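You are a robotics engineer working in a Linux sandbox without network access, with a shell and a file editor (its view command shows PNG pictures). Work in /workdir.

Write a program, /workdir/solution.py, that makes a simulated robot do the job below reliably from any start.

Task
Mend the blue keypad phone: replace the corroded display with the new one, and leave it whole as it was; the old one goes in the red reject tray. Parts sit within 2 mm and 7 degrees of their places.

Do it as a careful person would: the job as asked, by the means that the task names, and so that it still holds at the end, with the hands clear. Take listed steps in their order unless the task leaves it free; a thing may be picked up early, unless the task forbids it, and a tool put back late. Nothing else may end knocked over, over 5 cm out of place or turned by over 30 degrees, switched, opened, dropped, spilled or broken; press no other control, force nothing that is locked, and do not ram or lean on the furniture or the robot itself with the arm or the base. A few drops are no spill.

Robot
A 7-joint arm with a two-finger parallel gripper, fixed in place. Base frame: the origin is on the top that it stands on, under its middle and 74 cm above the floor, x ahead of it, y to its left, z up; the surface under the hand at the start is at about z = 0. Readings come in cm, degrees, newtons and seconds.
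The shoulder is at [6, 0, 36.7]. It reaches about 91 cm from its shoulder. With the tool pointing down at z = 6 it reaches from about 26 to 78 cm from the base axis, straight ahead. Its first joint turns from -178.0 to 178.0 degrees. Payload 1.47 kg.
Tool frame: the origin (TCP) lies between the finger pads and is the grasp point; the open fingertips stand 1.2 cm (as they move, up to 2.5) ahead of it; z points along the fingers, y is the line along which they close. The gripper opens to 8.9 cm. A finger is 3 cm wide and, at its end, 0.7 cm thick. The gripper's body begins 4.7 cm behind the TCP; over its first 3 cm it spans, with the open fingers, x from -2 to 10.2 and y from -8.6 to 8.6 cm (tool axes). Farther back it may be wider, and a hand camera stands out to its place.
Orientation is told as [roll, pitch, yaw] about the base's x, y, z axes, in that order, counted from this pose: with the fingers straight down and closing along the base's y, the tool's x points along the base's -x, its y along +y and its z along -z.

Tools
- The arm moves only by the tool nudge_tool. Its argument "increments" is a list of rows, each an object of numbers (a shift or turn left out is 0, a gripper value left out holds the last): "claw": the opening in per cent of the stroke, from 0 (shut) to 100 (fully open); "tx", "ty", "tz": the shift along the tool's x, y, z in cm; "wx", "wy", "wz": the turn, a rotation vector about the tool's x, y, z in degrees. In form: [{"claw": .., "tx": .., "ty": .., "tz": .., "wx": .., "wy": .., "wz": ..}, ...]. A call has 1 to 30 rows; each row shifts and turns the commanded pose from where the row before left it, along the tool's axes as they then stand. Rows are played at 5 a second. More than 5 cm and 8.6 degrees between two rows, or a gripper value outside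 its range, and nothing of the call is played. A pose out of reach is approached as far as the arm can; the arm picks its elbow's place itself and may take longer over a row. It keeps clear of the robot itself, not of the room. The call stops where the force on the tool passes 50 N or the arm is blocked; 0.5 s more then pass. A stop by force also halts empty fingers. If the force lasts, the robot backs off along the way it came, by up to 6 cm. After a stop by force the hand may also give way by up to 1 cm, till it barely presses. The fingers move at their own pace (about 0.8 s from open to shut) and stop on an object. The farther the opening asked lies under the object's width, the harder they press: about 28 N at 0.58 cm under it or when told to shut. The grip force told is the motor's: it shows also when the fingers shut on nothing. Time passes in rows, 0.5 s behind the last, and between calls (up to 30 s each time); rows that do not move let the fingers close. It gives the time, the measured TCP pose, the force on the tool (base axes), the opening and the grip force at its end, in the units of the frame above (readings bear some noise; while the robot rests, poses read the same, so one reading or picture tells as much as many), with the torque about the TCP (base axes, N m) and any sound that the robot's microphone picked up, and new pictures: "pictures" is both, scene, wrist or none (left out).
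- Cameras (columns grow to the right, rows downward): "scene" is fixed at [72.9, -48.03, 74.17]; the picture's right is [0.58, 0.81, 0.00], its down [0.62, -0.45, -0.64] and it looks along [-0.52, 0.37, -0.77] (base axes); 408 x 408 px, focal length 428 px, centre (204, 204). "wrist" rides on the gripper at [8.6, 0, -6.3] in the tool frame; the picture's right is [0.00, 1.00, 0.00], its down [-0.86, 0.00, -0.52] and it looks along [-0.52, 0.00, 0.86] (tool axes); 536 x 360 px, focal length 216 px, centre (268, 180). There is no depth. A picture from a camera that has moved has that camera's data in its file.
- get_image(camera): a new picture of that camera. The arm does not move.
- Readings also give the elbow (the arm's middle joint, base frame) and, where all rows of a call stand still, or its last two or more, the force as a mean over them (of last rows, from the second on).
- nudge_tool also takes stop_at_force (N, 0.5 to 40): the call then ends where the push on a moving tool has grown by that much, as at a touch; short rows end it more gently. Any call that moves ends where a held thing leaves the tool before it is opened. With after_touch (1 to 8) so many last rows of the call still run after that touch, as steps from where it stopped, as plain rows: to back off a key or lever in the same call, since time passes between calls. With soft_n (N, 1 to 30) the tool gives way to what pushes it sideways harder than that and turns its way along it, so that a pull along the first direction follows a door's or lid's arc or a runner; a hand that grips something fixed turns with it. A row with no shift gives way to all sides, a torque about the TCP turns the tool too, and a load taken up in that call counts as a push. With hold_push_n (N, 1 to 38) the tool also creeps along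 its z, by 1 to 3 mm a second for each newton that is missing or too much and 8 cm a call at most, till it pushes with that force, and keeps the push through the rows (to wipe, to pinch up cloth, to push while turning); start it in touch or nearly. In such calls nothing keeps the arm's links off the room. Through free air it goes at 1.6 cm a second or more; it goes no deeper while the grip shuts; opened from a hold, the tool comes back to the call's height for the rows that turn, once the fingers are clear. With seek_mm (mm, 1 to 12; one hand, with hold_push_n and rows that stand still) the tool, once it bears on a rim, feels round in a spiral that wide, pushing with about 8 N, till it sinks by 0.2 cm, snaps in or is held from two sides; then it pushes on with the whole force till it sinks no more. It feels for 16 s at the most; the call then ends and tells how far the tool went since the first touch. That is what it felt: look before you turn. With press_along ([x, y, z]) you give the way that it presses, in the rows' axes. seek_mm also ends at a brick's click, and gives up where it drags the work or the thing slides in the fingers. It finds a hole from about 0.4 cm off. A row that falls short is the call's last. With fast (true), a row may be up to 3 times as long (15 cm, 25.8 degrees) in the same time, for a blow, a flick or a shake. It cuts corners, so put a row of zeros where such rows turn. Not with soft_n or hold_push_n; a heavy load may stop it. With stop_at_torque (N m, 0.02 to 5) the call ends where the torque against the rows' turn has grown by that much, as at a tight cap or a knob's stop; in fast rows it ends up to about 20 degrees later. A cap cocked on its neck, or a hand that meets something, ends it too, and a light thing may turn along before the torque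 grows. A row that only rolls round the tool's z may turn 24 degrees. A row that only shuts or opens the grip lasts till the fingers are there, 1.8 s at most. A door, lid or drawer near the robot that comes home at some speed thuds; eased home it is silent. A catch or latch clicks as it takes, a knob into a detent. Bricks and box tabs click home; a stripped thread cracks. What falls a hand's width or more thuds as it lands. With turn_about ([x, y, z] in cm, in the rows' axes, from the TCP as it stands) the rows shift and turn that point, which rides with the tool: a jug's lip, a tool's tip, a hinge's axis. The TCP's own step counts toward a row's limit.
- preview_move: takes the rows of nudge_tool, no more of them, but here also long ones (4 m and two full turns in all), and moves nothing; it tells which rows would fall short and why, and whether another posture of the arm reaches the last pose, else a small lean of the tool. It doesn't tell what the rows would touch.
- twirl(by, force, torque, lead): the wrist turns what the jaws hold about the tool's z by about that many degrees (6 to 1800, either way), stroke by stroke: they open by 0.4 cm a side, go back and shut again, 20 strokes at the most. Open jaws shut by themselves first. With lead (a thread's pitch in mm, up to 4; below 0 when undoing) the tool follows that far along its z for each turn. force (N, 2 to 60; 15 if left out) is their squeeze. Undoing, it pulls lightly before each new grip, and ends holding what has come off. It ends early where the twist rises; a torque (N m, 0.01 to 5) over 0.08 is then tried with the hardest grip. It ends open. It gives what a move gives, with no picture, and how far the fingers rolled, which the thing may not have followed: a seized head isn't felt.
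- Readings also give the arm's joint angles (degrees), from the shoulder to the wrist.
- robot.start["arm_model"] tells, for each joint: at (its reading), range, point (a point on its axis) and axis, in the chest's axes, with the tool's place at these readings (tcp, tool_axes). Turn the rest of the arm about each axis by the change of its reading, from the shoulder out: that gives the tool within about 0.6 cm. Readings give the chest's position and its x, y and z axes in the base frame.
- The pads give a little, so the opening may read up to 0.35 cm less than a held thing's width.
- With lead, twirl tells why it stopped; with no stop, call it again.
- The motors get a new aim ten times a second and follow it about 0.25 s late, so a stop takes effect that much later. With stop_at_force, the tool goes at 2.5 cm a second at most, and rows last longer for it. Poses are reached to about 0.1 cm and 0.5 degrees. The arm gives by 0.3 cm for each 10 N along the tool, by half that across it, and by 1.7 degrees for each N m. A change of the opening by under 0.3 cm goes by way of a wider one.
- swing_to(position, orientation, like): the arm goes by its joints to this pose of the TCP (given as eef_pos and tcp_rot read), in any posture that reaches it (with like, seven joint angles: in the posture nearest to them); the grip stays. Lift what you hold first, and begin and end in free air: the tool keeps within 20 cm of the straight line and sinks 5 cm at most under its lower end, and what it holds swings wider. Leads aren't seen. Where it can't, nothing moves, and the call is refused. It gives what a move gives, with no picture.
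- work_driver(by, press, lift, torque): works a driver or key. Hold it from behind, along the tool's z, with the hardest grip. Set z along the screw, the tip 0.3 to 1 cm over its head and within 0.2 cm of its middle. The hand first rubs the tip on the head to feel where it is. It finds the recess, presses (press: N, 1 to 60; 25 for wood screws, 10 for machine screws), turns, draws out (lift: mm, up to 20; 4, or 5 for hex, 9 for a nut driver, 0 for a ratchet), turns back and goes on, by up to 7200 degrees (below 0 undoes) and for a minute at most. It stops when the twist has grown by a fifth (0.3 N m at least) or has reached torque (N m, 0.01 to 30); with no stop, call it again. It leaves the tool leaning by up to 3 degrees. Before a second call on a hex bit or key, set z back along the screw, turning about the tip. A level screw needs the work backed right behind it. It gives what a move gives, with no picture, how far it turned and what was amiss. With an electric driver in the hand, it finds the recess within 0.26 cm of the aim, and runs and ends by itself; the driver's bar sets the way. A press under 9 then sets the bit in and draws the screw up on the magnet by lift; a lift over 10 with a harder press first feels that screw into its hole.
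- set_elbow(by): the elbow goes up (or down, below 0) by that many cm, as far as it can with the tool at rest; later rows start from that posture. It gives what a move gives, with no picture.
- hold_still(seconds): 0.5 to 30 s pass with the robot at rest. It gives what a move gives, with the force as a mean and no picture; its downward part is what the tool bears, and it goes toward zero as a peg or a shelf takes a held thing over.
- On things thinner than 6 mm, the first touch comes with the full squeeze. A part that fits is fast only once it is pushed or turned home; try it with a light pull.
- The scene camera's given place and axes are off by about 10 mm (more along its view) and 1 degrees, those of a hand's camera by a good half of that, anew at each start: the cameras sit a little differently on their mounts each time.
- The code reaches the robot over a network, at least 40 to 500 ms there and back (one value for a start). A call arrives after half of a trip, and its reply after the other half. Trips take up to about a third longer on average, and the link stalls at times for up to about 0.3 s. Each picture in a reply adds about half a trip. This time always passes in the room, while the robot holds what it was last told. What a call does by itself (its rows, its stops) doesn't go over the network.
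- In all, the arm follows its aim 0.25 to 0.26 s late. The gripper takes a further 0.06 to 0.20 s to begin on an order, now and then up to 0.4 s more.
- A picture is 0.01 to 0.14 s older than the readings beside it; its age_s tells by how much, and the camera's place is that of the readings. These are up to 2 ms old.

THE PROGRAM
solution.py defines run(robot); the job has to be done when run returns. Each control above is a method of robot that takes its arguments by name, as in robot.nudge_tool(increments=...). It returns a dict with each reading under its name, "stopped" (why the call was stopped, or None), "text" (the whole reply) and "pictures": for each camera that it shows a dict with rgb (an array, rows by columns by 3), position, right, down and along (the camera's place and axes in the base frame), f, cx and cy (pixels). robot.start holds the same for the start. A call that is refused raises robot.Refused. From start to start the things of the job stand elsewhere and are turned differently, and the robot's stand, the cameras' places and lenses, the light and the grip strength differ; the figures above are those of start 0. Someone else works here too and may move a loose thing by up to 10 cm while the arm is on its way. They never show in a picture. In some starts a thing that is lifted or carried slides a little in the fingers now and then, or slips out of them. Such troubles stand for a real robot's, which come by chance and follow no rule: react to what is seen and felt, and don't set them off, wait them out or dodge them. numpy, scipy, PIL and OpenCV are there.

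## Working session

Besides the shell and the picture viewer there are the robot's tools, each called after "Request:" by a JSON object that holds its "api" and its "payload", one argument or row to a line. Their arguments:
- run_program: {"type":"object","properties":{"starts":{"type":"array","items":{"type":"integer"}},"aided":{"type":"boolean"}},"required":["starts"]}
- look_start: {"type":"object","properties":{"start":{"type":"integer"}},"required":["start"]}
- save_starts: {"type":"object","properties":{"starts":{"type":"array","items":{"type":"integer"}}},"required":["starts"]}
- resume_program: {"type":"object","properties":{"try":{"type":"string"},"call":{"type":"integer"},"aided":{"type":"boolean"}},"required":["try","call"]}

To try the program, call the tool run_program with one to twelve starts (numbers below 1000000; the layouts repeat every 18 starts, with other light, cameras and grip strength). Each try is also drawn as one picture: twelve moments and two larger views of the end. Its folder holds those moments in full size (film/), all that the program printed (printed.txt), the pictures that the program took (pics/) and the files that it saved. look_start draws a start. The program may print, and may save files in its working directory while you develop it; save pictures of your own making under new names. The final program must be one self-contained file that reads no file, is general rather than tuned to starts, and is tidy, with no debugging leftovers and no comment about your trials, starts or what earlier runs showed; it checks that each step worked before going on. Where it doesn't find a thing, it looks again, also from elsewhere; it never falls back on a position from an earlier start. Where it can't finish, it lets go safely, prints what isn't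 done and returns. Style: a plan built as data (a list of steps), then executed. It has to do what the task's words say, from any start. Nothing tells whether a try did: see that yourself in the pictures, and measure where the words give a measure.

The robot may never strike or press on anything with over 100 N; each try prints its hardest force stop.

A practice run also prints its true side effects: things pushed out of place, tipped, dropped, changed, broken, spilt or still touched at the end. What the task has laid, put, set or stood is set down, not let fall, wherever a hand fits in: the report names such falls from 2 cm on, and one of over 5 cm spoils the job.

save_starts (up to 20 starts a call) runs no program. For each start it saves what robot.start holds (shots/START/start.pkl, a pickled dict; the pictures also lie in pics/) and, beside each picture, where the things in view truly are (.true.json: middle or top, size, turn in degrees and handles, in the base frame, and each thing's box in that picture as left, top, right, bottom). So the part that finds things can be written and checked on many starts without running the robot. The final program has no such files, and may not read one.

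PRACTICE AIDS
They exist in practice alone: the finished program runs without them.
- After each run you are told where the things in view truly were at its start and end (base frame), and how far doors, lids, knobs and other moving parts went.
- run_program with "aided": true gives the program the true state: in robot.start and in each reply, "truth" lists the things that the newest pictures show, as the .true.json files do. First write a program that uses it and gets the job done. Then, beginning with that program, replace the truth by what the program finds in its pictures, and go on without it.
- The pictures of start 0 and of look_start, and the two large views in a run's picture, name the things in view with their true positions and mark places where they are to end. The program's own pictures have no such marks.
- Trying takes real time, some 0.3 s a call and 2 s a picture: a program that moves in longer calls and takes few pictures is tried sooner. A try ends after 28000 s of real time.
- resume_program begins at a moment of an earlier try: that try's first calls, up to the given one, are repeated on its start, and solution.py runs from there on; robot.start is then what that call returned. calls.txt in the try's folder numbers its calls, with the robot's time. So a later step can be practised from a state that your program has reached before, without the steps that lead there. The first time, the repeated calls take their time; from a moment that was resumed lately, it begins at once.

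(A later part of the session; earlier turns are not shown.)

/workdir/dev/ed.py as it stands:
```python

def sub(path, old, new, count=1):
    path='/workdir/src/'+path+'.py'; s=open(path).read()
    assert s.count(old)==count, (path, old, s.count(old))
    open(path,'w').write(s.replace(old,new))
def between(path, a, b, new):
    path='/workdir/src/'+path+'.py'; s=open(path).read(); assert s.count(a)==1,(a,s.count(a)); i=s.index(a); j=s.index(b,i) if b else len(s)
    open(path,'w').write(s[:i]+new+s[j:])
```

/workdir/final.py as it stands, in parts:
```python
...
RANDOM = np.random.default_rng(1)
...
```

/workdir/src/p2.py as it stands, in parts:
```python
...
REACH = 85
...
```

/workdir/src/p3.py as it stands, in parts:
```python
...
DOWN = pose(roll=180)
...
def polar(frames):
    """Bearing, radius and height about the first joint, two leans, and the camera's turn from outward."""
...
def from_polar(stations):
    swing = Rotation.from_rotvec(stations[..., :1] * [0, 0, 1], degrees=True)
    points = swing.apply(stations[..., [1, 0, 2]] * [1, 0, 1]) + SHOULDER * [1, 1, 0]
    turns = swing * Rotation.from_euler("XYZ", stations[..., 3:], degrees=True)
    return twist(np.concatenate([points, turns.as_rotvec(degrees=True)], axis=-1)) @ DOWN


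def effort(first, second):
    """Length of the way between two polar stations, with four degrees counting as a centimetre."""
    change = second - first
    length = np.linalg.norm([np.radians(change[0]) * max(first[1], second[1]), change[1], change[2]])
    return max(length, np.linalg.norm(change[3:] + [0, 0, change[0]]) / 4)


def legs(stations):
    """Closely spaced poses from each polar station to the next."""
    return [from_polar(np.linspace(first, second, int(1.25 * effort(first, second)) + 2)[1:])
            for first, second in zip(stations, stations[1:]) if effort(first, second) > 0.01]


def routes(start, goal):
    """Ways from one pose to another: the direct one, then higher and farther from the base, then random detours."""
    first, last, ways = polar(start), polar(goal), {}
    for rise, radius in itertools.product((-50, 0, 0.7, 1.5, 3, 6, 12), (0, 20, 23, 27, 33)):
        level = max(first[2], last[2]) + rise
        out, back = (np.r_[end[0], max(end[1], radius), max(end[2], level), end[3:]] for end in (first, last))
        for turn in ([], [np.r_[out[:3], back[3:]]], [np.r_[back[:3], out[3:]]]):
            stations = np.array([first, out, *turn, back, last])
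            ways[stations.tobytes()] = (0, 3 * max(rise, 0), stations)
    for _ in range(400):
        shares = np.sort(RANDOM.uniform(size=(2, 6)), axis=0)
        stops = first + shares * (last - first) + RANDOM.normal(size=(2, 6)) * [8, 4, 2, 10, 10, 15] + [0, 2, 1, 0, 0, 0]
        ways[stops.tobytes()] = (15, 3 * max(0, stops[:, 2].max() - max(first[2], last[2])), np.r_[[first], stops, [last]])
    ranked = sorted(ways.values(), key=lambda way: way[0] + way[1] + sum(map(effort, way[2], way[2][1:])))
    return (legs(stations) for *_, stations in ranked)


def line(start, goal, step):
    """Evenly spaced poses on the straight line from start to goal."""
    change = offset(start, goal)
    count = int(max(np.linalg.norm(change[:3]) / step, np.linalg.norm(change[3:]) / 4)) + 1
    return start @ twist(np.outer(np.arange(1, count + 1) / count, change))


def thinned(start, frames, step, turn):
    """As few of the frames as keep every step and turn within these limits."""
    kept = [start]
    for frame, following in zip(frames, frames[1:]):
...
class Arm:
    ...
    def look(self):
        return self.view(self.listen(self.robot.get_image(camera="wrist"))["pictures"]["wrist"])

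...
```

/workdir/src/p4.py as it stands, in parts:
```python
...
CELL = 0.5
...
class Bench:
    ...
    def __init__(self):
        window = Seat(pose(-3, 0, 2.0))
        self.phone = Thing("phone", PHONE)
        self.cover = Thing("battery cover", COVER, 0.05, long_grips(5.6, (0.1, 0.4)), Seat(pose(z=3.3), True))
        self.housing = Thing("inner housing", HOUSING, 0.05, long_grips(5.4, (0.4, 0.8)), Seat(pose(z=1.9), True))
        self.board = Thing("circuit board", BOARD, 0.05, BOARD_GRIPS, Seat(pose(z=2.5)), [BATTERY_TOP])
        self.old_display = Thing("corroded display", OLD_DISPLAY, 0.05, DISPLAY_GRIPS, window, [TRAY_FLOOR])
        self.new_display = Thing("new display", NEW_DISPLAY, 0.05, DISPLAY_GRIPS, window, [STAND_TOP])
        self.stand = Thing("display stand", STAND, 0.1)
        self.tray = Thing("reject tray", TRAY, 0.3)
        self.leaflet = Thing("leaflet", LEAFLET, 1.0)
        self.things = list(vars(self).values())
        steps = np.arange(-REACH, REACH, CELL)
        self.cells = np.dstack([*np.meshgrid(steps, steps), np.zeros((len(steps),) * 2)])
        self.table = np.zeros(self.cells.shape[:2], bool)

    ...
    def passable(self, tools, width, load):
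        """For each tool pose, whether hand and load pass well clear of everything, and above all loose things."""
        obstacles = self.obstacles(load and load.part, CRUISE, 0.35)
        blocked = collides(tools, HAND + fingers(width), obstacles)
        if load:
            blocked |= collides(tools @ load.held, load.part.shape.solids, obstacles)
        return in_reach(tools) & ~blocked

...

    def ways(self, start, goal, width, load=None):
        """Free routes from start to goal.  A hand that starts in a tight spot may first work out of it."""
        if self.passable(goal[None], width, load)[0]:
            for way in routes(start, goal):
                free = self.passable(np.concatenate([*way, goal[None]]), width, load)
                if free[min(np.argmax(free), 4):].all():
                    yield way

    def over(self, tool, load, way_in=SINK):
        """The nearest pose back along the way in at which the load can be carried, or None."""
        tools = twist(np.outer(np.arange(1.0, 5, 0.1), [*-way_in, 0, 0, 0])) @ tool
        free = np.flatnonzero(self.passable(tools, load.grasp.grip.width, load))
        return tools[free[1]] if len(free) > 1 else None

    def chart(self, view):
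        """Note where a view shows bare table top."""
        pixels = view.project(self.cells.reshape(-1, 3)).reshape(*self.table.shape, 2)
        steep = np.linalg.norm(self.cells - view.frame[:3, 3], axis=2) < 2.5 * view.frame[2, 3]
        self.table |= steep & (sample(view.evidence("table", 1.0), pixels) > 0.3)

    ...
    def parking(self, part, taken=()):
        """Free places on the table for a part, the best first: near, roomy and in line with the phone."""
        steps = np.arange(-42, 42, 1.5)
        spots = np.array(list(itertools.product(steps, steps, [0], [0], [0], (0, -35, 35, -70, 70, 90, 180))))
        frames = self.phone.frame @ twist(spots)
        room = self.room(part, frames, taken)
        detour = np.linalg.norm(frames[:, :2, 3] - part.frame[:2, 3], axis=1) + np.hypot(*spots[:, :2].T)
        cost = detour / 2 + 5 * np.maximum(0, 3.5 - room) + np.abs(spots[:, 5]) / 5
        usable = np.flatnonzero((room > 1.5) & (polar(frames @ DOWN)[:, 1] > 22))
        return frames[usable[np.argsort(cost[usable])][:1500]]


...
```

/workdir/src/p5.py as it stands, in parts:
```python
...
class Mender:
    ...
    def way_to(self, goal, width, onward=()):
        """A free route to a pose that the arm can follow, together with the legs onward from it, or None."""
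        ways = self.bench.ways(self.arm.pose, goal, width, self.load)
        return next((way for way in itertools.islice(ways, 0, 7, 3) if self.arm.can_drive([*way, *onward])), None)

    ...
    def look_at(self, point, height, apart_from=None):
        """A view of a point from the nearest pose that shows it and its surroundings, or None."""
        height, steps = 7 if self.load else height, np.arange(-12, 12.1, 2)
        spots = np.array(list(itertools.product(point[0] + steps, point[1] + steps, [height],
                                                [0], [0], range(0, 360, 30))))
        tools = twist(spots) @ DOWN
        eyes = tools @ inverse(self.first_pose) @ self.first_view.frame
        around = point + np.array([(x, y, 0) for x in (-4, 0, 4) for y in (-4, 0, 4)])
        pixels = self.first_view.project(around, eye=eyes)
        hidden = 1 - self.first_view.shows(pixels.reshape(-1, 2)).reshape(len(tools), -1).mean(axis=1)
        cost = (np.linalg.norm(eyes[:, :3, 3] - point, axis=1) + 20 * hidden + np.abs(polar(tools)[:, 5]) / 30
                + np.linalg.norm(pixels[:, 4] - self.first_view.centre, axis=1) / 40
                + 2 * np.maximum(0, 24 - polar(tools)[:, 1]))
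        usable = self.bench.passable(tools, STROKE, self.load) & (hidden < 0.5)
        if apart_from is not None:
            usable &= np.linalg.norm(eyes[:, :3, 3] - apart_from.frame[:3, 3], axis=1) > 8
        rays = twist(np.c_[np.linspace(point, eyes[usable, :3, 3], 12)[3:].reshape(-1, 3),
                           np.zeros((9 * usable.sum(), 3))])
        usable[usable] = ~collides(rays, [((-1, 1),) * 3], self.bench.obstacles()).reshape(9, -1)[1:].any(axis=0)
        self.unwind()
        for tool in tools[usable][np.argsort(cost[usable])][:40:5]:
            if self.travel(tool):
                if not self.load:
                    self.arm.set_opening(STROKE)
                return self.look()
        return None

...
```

```bash
cd /workdir/dev && python - <<'E'
from ed import *
between('p3','def effort(','def line(','''def effort(first, second):
    """Length of the way between polar stations, with four degrees counting as a centimetre."""
    change = second - first
    arc = np.radians(change[..., 0]) * np.maximum(first[..., 1], second[..., 1])
    turn = np.linalg.norm(change[..., 3:] + change[..., :1] * [0, 0, 1], axis=-1)
    return np.maximum(np.hypot(arc, np.hypot(change[..., 1], change[..., 2])), turn / 4)


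def steps(first, second):
    """Closely spaced stations that lead from the first one to the second."""
    return np.linspace(first, second, int(1.25 * effort(first, second)) + 2)[1:]


def legs(stations):
    return [from_polar(steps(*ends)) for ends in zip(stations, stations[1:]) if effort(*ends) > 0.01]


def plain_routes(first, last, rise):
    """Routes between two stations: the direct one first, then higher and farther from the base."""
    routes = {}
    for lift, radius in itertools.product((-50, 0, rise / 2, rise), (0, 20, 23, 27, 33)):
        level = max(first[2], last[2]) + lift
        out, back = (np.r_[end[0], max(end[1], radius), max(end[2], level), end[3:]] for end in (first, last))
        for turn in ([], [np.r_[out[:3], back[3:]]], [np.r_[back[:3], out[3:]]]):
            stations = np.array([first, out, *turn, back, last])
            routes[stations.tobytes()] = stations
    return sorted(routes.values(), key=lambda route: effort(route[:-1], route[1:]).sum() + 3 * route[:, 2].max())


def winding_route(first, last, rise, is_free):
    """A route through a narrow place, or None: trees grow at random from both ends until they meet."""
    low = np.minimum(first, last) - [20, 6, 0, 12, 12, 120]
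    high = np.maximum(first, last) + [20, 8, rise, 12, 12, 120]
    trees = [[first]], [[last]]

    def grow(tree, aim):
        branch = tree[np.argmin(effort(np.array([branch[-1] for branch in tree]), aim))]
        stations = steps(branch[-1], aim)
        count = np.argmin([*is_free(stations), False])
        if count:
            tree.append([*branch, stations[count - 1]])
        return count > 0, count == len(stations)

    for turn in range(500):
        own, other = trees if turn % 2 else trees[::-1]
        if grow(own, RANDOM.uniform(low, high))[0] and grow(other, own[-1][-1])[1]:
            route, rest = [first], trees[0][-1][1:] + trees[1][-1][-2::-1]
            while rest:
                skip = max(i for i, stop in enumerate(rest) if i == 0 or is_free(steps(route[-1], stop)).all())
                route, rest = route + [rest[skip]], rest[skip + 1:]
            return route
    return None


''')
between('p4','    def ways(self','    def over(','''    def ways(self, start, goal, width, load=None):
        """Free ways from start to goal, low ones first.  A hand that starts in a tight spot may work out of it."""
        first, last = polar(start), polar(goal)

        def is_free(stations):
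            free = self.passable(from_polar(stations), width, load)
            return free | ((effort(first, stations) < 3) & (np.cumsum(free) == 0) & tight_start & free.any())

        tight_start, tight_goal = ~self.passable(np.array([start, goal]), width, load)
        for rise in () if tight_goal else (1.0, 4.0, 12.0) if load else (12.0,):
            plain = (route for route in plain_routes(first, last, rise)
                     if is_free(np.concatenate([steps(*ends) for ends in zip(route, route[1:])])).all())
            yield from map(legs, itertools.islice(plain, 0, 7, 3))
            route = winding_route(first, last, rise, is_free)
            if route:
                yield legs(route)

''')
sub('p4','''        steps = np.arange(-REACH, REACH, CELL)
        self.cells = np.dstack([*np.meshgrid(steps, steps), np.zeros((len(steps),) * 2)])''','''        marks = np.arange(-REACH, REACH, CELL)
        self.cells = np.dstack([*np.meshgrid(marks, marks), np.zeros((len(marks),) * 2)])''')
sub('p4','''        steps = np.arange(-42, 42, 1.5)
        spots = np.array(list(itertools.product(steps, steps,''','''        marks = np.arange(-42, 42, 1.5)
        spots = np.array(list(itertools.product(marks, marks,''')
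sub('p4','''        cost = detour / 2 + 5 * np.maximum(0, 3.5 - room) + np.abs(spots[:, 5]) / 5
        usable = np.flatnonzero((room > 1.5) & (polar(frames @ DOWN)[:, 1] > 22))''','''        radius, wanted = polar(frames @ DOWN)[:, 1], 1.7 + np.ptp(part.shape.edges[:, 0]) / 7
        cost = detour / 2 + 5 * np.maximum(0, wanted - room) + np.abs(spots[:, 5]) / 5 + np.maximum(0, 26 - radius)
        usable = np.flatnonzero((room > 1.5) & (radius > 22))''')
sub('p5','''        return next((way for way in itertools.islice(ways, 0, 7, 3) if''','''        return next((way for way in itertools.islice(ways, 4) if''')
sub('p5','''        height, steps = 7 if self.load else height, np.arange(-12, 12.1, 2)
        spots = np.array(list(itertools.product(point[0] + steps, point[1] + steps, [height],''','''        height, marks = 7 if self.load else height, np.arange(-12, 12.1, 2)
        spots = np.array(list(itertools.product(point[0] + marks, point[1] + marks, [height],''')
sub('p5','''                return self.look()
        return None''','''                view = self.look()
                self.bench.chart(view)
                return view
        return None''')
E
sed -i 's/^            print(.  %-17s/            if part is b.new_display or top>4.6: print('"'"'  %-17s/' t13.py
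(python t13.py 1 2 3 4 5 6 7 8 > /tmp/a.txt 2>&1 & python t13.py 9 10 12 13 14 15 17 > /tmp/b.txt 2>&1; wait); cat /tmp/a.txt /tmp/b.txt | cut -c1-150
```

```text
leaf 0.9320849632832839 [ 1.61 13.5   0.01 -0.06 -0.38 -0.96]
== layout 1
  new display       OnTable   tip -0.45 x 0.0 e1 lean 10 skew 0 op 5.4 psi -17 -> (-24.0 10.5 0.0 y0 t0) r 54 psi -69 legs 1 2 top 3.8 4.0s
  new display       InPhone   tip 0.15 x 0.0 e0 lean 0 skew 0 op 4.8 psi 22 -> (-3.0 -0.0 2.0 y0 t0) r 30 psi 18 legs 1 1 top 3.3 1.3s
== layout 2
  new display       OnTable   tip -0.45 x -1.5 e0 lean -45 skew 0 op 4.8 psi -90 -> (-12.0 7.5 0.0 y35 t0) r 40 psi -108 legs 3 1 top 3.5 2.0s
  new display       InPhone   tip 0.15 x -0.8 e0 lean 0 skew 0 op 4.8 psi 67 -> (-3.0 0.0 2.0 y0 t0) r 28 psi 30 legs 3 1 top 3.3 2.1s
== layout 3
  new display       OnTable   tip -0.45 x 0.0 e0 lean 15 skew 0 op 4.8 psi 63 -> (-13.5 6.0 0.0 y0 t0) r 40 psi 31 legs 1 4 top 4.0 3.1s
  new display       InPhone   tip 0.15 x 0.0 e0 lean 0 skew 0 op 4.8 psi 31 -> (-3.0 0.0 2.0 y0 t0) r 28 psi 31 legs 1 1 top 3.3 2.1s
leaf 0.8841205686758775 [-3.83 13.15 -0.    0.33 -0.05  0.47]
== layout 4
  new display       OnTable   tip -0.45 x 0.0 e1 lean 10 skew -8 op 5.7 psi -14 -> (27.0 10.5 0.0 y0 t0) r 22 psi 22 legs 5 1 top 3.5 3.0s
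  new display       InPhone   tip 0.15 x 0.0 e0 lean 0 skew 0 op 4.8 psi 111 -> (-3.0 0.0 2.0 y0 t0) r 24 psi 24 legs 1 3 top 4.4 5.3s
== layout 5
  new display       OnTable   tip 0.15 x -1.5 e0 lean 0 skew 0 op 4.8 psi 49 -> (-16.5 -7.5 0.0 y0 t0) r 39 psi 10 legs 3 1 top 3.1 2.2s
  new display       InPhone   tip 0.15 x 0.0 e0 lean 0 skew 0 op 4.8 psi 10 -> (-3.0 0.0 2.0 y0 t0) r 28 psi 31 legs 1 1 top 3.3 1.6s
== layout 6
  new display       OnTable   tip -0.45 x 0.0 e0 lean 20 skew 0 op 4.8 psi 67 -> (-19.5 -15.0 0.0 y-0 t0) r 41 psi -14 legs 1 1 top 3.5 2.5s
  new display       InPhone   tip 0.15 x 0.0 e0 lean 0 skew 0 op 4.8 psi -13 -> (-3.0 0.0 2.0 y-0 t0) r 24 psi 14 legs 1 1 top 3.3 1.5s
== layout 7
  new display       InPhone   tip 0.15 x 0.0 e0 lean 0 skew 0 op 4.8 psi 97 -> (-3.0 0.0 2.0 y0 t0) r 28 psi 31 legs 3 1 top 3.3 2.2s
== layout 8
  new display       OnTable   tip -0.45 x 0.0 e0 lean 10 skew 0 op 4.8 psi 8 -> (-12.0 -16.5 0.0 y0 t0) r 39 psi -11 legs 1 2 top 3.5 1.8s
  new display       InPhone   tip 0.15 x 0.0 e0 lean 0 skew 0 op 4.8 psi -11 -> (-3.0 -0.0 2.0 y0 t0) r 30 psi 18 legs 1 1 top 3.3 1.4s
leaf 0.8855542528945153 [-13.02  11.12  -0.02   0.68   0.26   2.19]
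== layout 9
  new display       OnTable   tip -0.45 x 0.0 e0 lean -35 skew 0 op 4.8 psi 74 -> (-15.0 -15.0 0.0 y-0 t0) r 43 psi -23 legs 2 3 top 6.6 55.5s
  new display       InPhone   tip 0.15 x 0.0 e0 lean 0 skew 0 op 4.8 psi -19 -> (-3.0 0.0 2.0 y-0 t0) r 29 psi 1 legs 2 1 top 3.3 2.1s
== layout 10
  new display       OnTable   tip -0.45 x 0.8 e1 lean -30 skew 0 op 5.4 psi 156 -> (-13.5 3.0 0.0 y-0 t0) r 40 psi 96 legs 1 2 top 3.6 3.1s
  new display       InPhone   tip 0.15 x 0.0 e0 lean 0 skew 0 op 4.8 psi 5 -> (-3.0 0.0 2.0 y-0 t0) r 29 psi 1 legs 3 1 top 3.3 1.9s
leaf 0.9156176107343228 [ 3.04 12.42 -0.04 -0.4   0.25 -0.32]
== layout 12
  new display       OnTable   tip -0.45 x 0.8 e0 lean 10 skew 0 op 4.8 psi 36 -> (-13.5 4.5 0.0 y0 t0) r 41 psi 20 legs 3 3 top 4.0 2.7s
  new display       InPhone   tip 0.15 x 0.0 e0 lean 0 skew 0 op 4.8 psi 19 -> (-3.0 -0.0 2.0 y0 t0) r 30 psi 18 legs 1 1 top 3.3 1.8s
== layout 13
  new display       OnTable   tip -0.45 x 0.0 e0 lean 10 skew 0 op 4.8 psi 36 -> (-12.0 7.5 0.0 y35 t0) r 41 psi 59 legs 1 1 top 3.5 2.3s
  new display       InPhone   tip 0.15 x -0.8 e0 lean 0 skew 0 op 4.8 psi 58 -> (-3.0 -0.0 2.0 y0 t0) r 31 psi 17 legs 1 1 top 3.3 1.6s
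== layout 14
  new display       OnTable   tip -0.45 x 0.0 e0 lean 10 skew 0 op 4.8 psi 24 -> (19.5 7.5 0.0 y0 t0) r 23 psi 74 legs 1 1 top 3.5 2.2s
  new display       InPhone   tip 0.15 x 0.0 e0 lean 0 skew 0 op 4.8 psi 74 -> (-3.0 -0.0 2.0 y0 t0) r 32 psi 26 legs 1 1 top 3.3 1.3s
== layout 15
  new display       OnTable   tip -0.45 x 0.0 e0 lean 10 skew 0 op 4.8 psi 57 -> (-13.5 1.5 0.0 y0 t0) r 41 psi 15 legs 3 1 top 3.5 2.6s
  new display       InPhone   tip 0.15 x 0.0 e0 lean 0 skew 0 op 4.8 psi 15 -> (-3.0 -0.0 2.0 y0 t0) r 30 psi 18 legs 1 1 top 3.3 1.8s
== layout 17
  new display       OnTable   tip -0.45 x -1.5 e0 lean 30 skew 0 op 4.8 psi 63 -> (-13.5 -7.5 0.0 y0 t0) r 39 psi -4 legs 1 1 top 3.5 1.4s
  new display       InPhone   tip 0.15 x 0.0 e0 lean 0 skew 0 op 4.8 psi -4 -> (-3.0 -0.0 2.0 y0 t0) r 27 psi 10 legs 1 1 top 3.3 1.1s
```

```bash
cd /workdir; ls; ls dev src; wc -l src/*.py; cat dev/build.sh; cat dev/wrap.py; cat dev/show.sh
```

```text
a.png
b.png
dev
final.py
m_2.png
m_scene.png
m_wrist.png
pics
runs
shots
solution.py
src
start0
dev:
build.sh
calib0.py
col.py
col2.py
e0.npy
e1.py
e10.py
e11.py
e12.py
e13.py
e14.py
e15.py
e16.npy
e16.py
e17.py
e18.py
e19.py
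e2.py
e20.py
e21.py
e3.py
e4.py
e5.py
e6.py
e7.py
e8.py
e9.py
ed.py
geo.py
geofit.py
kin.py
lay.py
lib.py
lib2.py
mont.py
orth.py
show.sh
src_v1
src_v2
t1.py
t10.py
t11.py
t12.py
t13.py
t2.py
t3.py
t4.py
t5.py
t6.py
t7.py
t8.py
t9.py
vt.py
wrap.py

src:
p1.py
p2.py
p3.py
p4.py
p5.py
  184 src/p1.py
  285 src/p2.py
  273 src/p3.py
  282 src/p4.py
  475 src/p5.py
 1499 total
#!/bin/bash
cd /workdir; cat src/p[1-5].py > final.py
if [ "$1" = final ]; then cp final.py solution.py; else cat final.py dev/wrap.py "$@" > solution.py; fi
python -c "import ast;ast.parse(open('solution.py').read())" && wc -l final.py


# ======== DEV HARNESS
import pickle, time, traceback, functools
np.set_printoptions(precision=2, suppress=True, linewidth=200)
_LOG = open('log.txt', 'w'); _T0 = time.process_time(); _S = dict(t=0, n=0, W={}, m=None, depth=0)
_print = print
def log(*a): _print('[%5.0f c%3d cpu%4.0f]' % (_S['t'], _S['n'], time.process_time() - _T0), *a, file=_LOG, flush=True)
def print(*a): log('PRINT', *a); _print(*a)
NAMES = {id(COVER): 'blue battery cover', id(HOUSING): 'grey inner housing', id(BOARD): 'red circuit board', id(OLD_DISPLAY): 'corroded display',
         id(NEW_DISPLAY): 'new display', id(TRAY): 'red reject tray', id(LEAFLET): 'leaflet', id(PHONE): 'phone fascia'}
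def PF(F):
    m = _S['m']; P = m.bench.phone.frame if m and m.bench.phone.frame is not None else np.eye(4)
    G = inverse(P) @ F; return '(%.2f %.2f %.2f yaw %.1f tilt %.1f)' % (*G[:3, 3], heading(G), tilt(G))
def TR(shape):
    t = _S['W'].get(NAMES.get(id(shape)))
    return '' if not t else 'TRUE ' + PF(pose(*t['centre'][:2], t['foot_top_z'][0], yaw=t['yaw']))[:-9] + 'tilt %s)' % t['tilt']
class Spy:
    def __init__(s, r): s.r = r; s.start = r.start; s.Refused = r.Refused
    def __getattr__(s, name):
        def call(**k):
            if name == 'nudge_tool' and 'inject' in globals(): 
                o = inject(s, k)
                if o: return o
            o = getattr(s.r, name)(**k); _S['n'] += name != 'preview_move'; _S['t'] = o.get('t', _S['t'])
            for t in o.get('truth') or []: _S['W'][t['name']] = t
            extra = [x for x in o['text'].split('\n') if x.startswith(('heard', 'the '))]
            if name == 'preview_move':
                if 'would fall short' in o: log('      preview', len(k['increments']), o['would fall short'][:110])
            elif name == 'nudge_tool':
                if extra or (o['stopped'] and 'changed by' not in o['stopped']): log('      EVENT', o['stopped'], extra)
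            elif name == 'swing_to': log('      swing', np.array(k['like']).round(), np.array(o['joint angles']).round(), extra or '')
            elif name == 'get_image':
                m = _S['m']; log('      picture', k['camera'], extra or '')
                pickle.dump(dict(pic=o['pictures'][k['camera']], truth=o.get('truth'), pose=m.arm.pose, width=m.arm.width, error=m.arm.wrist.error, table=m.arm.wrist.table,
                                 things={t.name: t.frame for t in m.bench.things}, load=m.load and (m.load.part.name, m.load.held)), open('%03d.pkl' % _S['n'], 'wb'))
            return o
        return call
def _wrap(owner, name, after=None, before=None):
    f = getattr(owner, name) if owner else globals()[name]
    @functools.wraps(f)
    def g(*a, **k):
        if before: before(*a, **k)
        _S['depth'] += name in ('search', 'calibrate')
        try: r = f(*a, **k)
        finally: _S['depth'] -= name in ('search', 'calibrate')
        if after: after(r, *a, **k)
        return r
    setattr(owner, name, g) if owner else globals().__setitem__(name, g)
_wrap(None, 'track', lambda r, sh, st, v, sp: _S['depth'] or log('    track', NAMES.get(id(sh)), len(v), 'q %.2f' % r[1], PF(r[0]), 'from', PF(st), TR(sh)))
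_wrap(None, 'search', lambda r, sh, *a: log('    search', NAMES.get(id(sh)), ' '.join('%.2f %s' % (q, PF(F)) for F, q in r), TR(sh)))
_wrap(None, 'calibrate', lambda r, v, p: log('    calibrate', len(v), offset(np.eye(4), v[0].camera.error), 'phone', r[:3, 3], heading(r), 'q', [round(quality(PHONE, r, [x]), 2) for x in v],
      'dir', [round(quality(COVER, r @ pose(z=3.3, yaw=y), v[1:]), 3) for y in (0, 180)], v[0].camera.table))
_wrap(Mender, 'choose', lambda r, m, part, t: log('  choose', part.name, type(t).__name__, r and (tuple(r[0].grip), r[0].opening, 'psi %.0f' % polar(part.frame @ r[0].frame)[5], type(r[2]).__name__)))
_wrap(Mender, 'carry', lambda r, m, t: log('  carried to', PF(r), 'at', PF(m.arm.pose @ m.load.held)))
_wrap(Mender, 'look_at', lambda r, m, p, h, a=None: log('  look_at', PF(pose(*p)), h, r and (PF(m.arm.pose), 'psi %.0f' % polar(m.arm.pose)[5])))
_wrap(Mender, 'close_up', lambda r, m, p, e: log('  close_up', offset(e, r), 'vs seen', p.seat.seen is not None and offset(p.seat.seen, r), 'in tool', offset(m.arm.pose @ DOWN, r), 'w', m.arm.width))
_wrap(Mender, 'press_home', lambda r, m, p: log('  pressed', r))
_wrap(Mender, 'note', lambda r, m, t, f, v: log('    noted', t.name, PF(t.frame), TR(t.shape)))
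_wrap(Mender, 'drive', lambda r, m, w: log('      joints', m.arm.joints.round()))
_wrap(InPhone, 'miss', lambda r, t, f: log('    miss', np.array(r), offset(t.part.seat.seen, f)))
_wrap(Arm, 'line_up', lambda r, a, g, h: log('    lined', offset(g, a.pose @ h)))
_wrap(Arm, 'sink', lambda r, a, d, f=2.5: d > .31 and log('    sink', r, 'F', f, 'z %.2f' % a.pose[2, 3]))
_wrap(Arm, 'feel', lambda r, a, g, d, b, f=2.5: log('    feel', r, 'F', f, 'miss', (inverse(_S['m'].bench.phone.frame)[:3, :3] @ (a.pose[:3, 3] - g[:3, 3])), _S['m'].load and PF(a.pose @ _S['m'].load.held)))
_wrap(Mender, '__init__', None, lambda m, r: _S.__setitem__('m0', m))
_init = Mender.__init__
def _i(m, r): _init(m, r); _S['m'] = m
Mender.__init__ = _i
_run = run
def run(robot):
    try: _run(Spy(robot))
    except Exception: log(traceback.format_exc()); _print(traceback.format_exc()[-1500:])
    log('END')
#!/bin/bash
# brief log of runs matching $1
for d in /workdir/runs/$1*; do echo "=== $d"; grep -v "picture\|  track\|  search\|joints\|look_at\|Done:" $d/log.txt | sed 's/np.float64//g; s/ cpu *[0-9]*\]/]/; s/  */ /g' | cut -c1-${2:-200}; done
```

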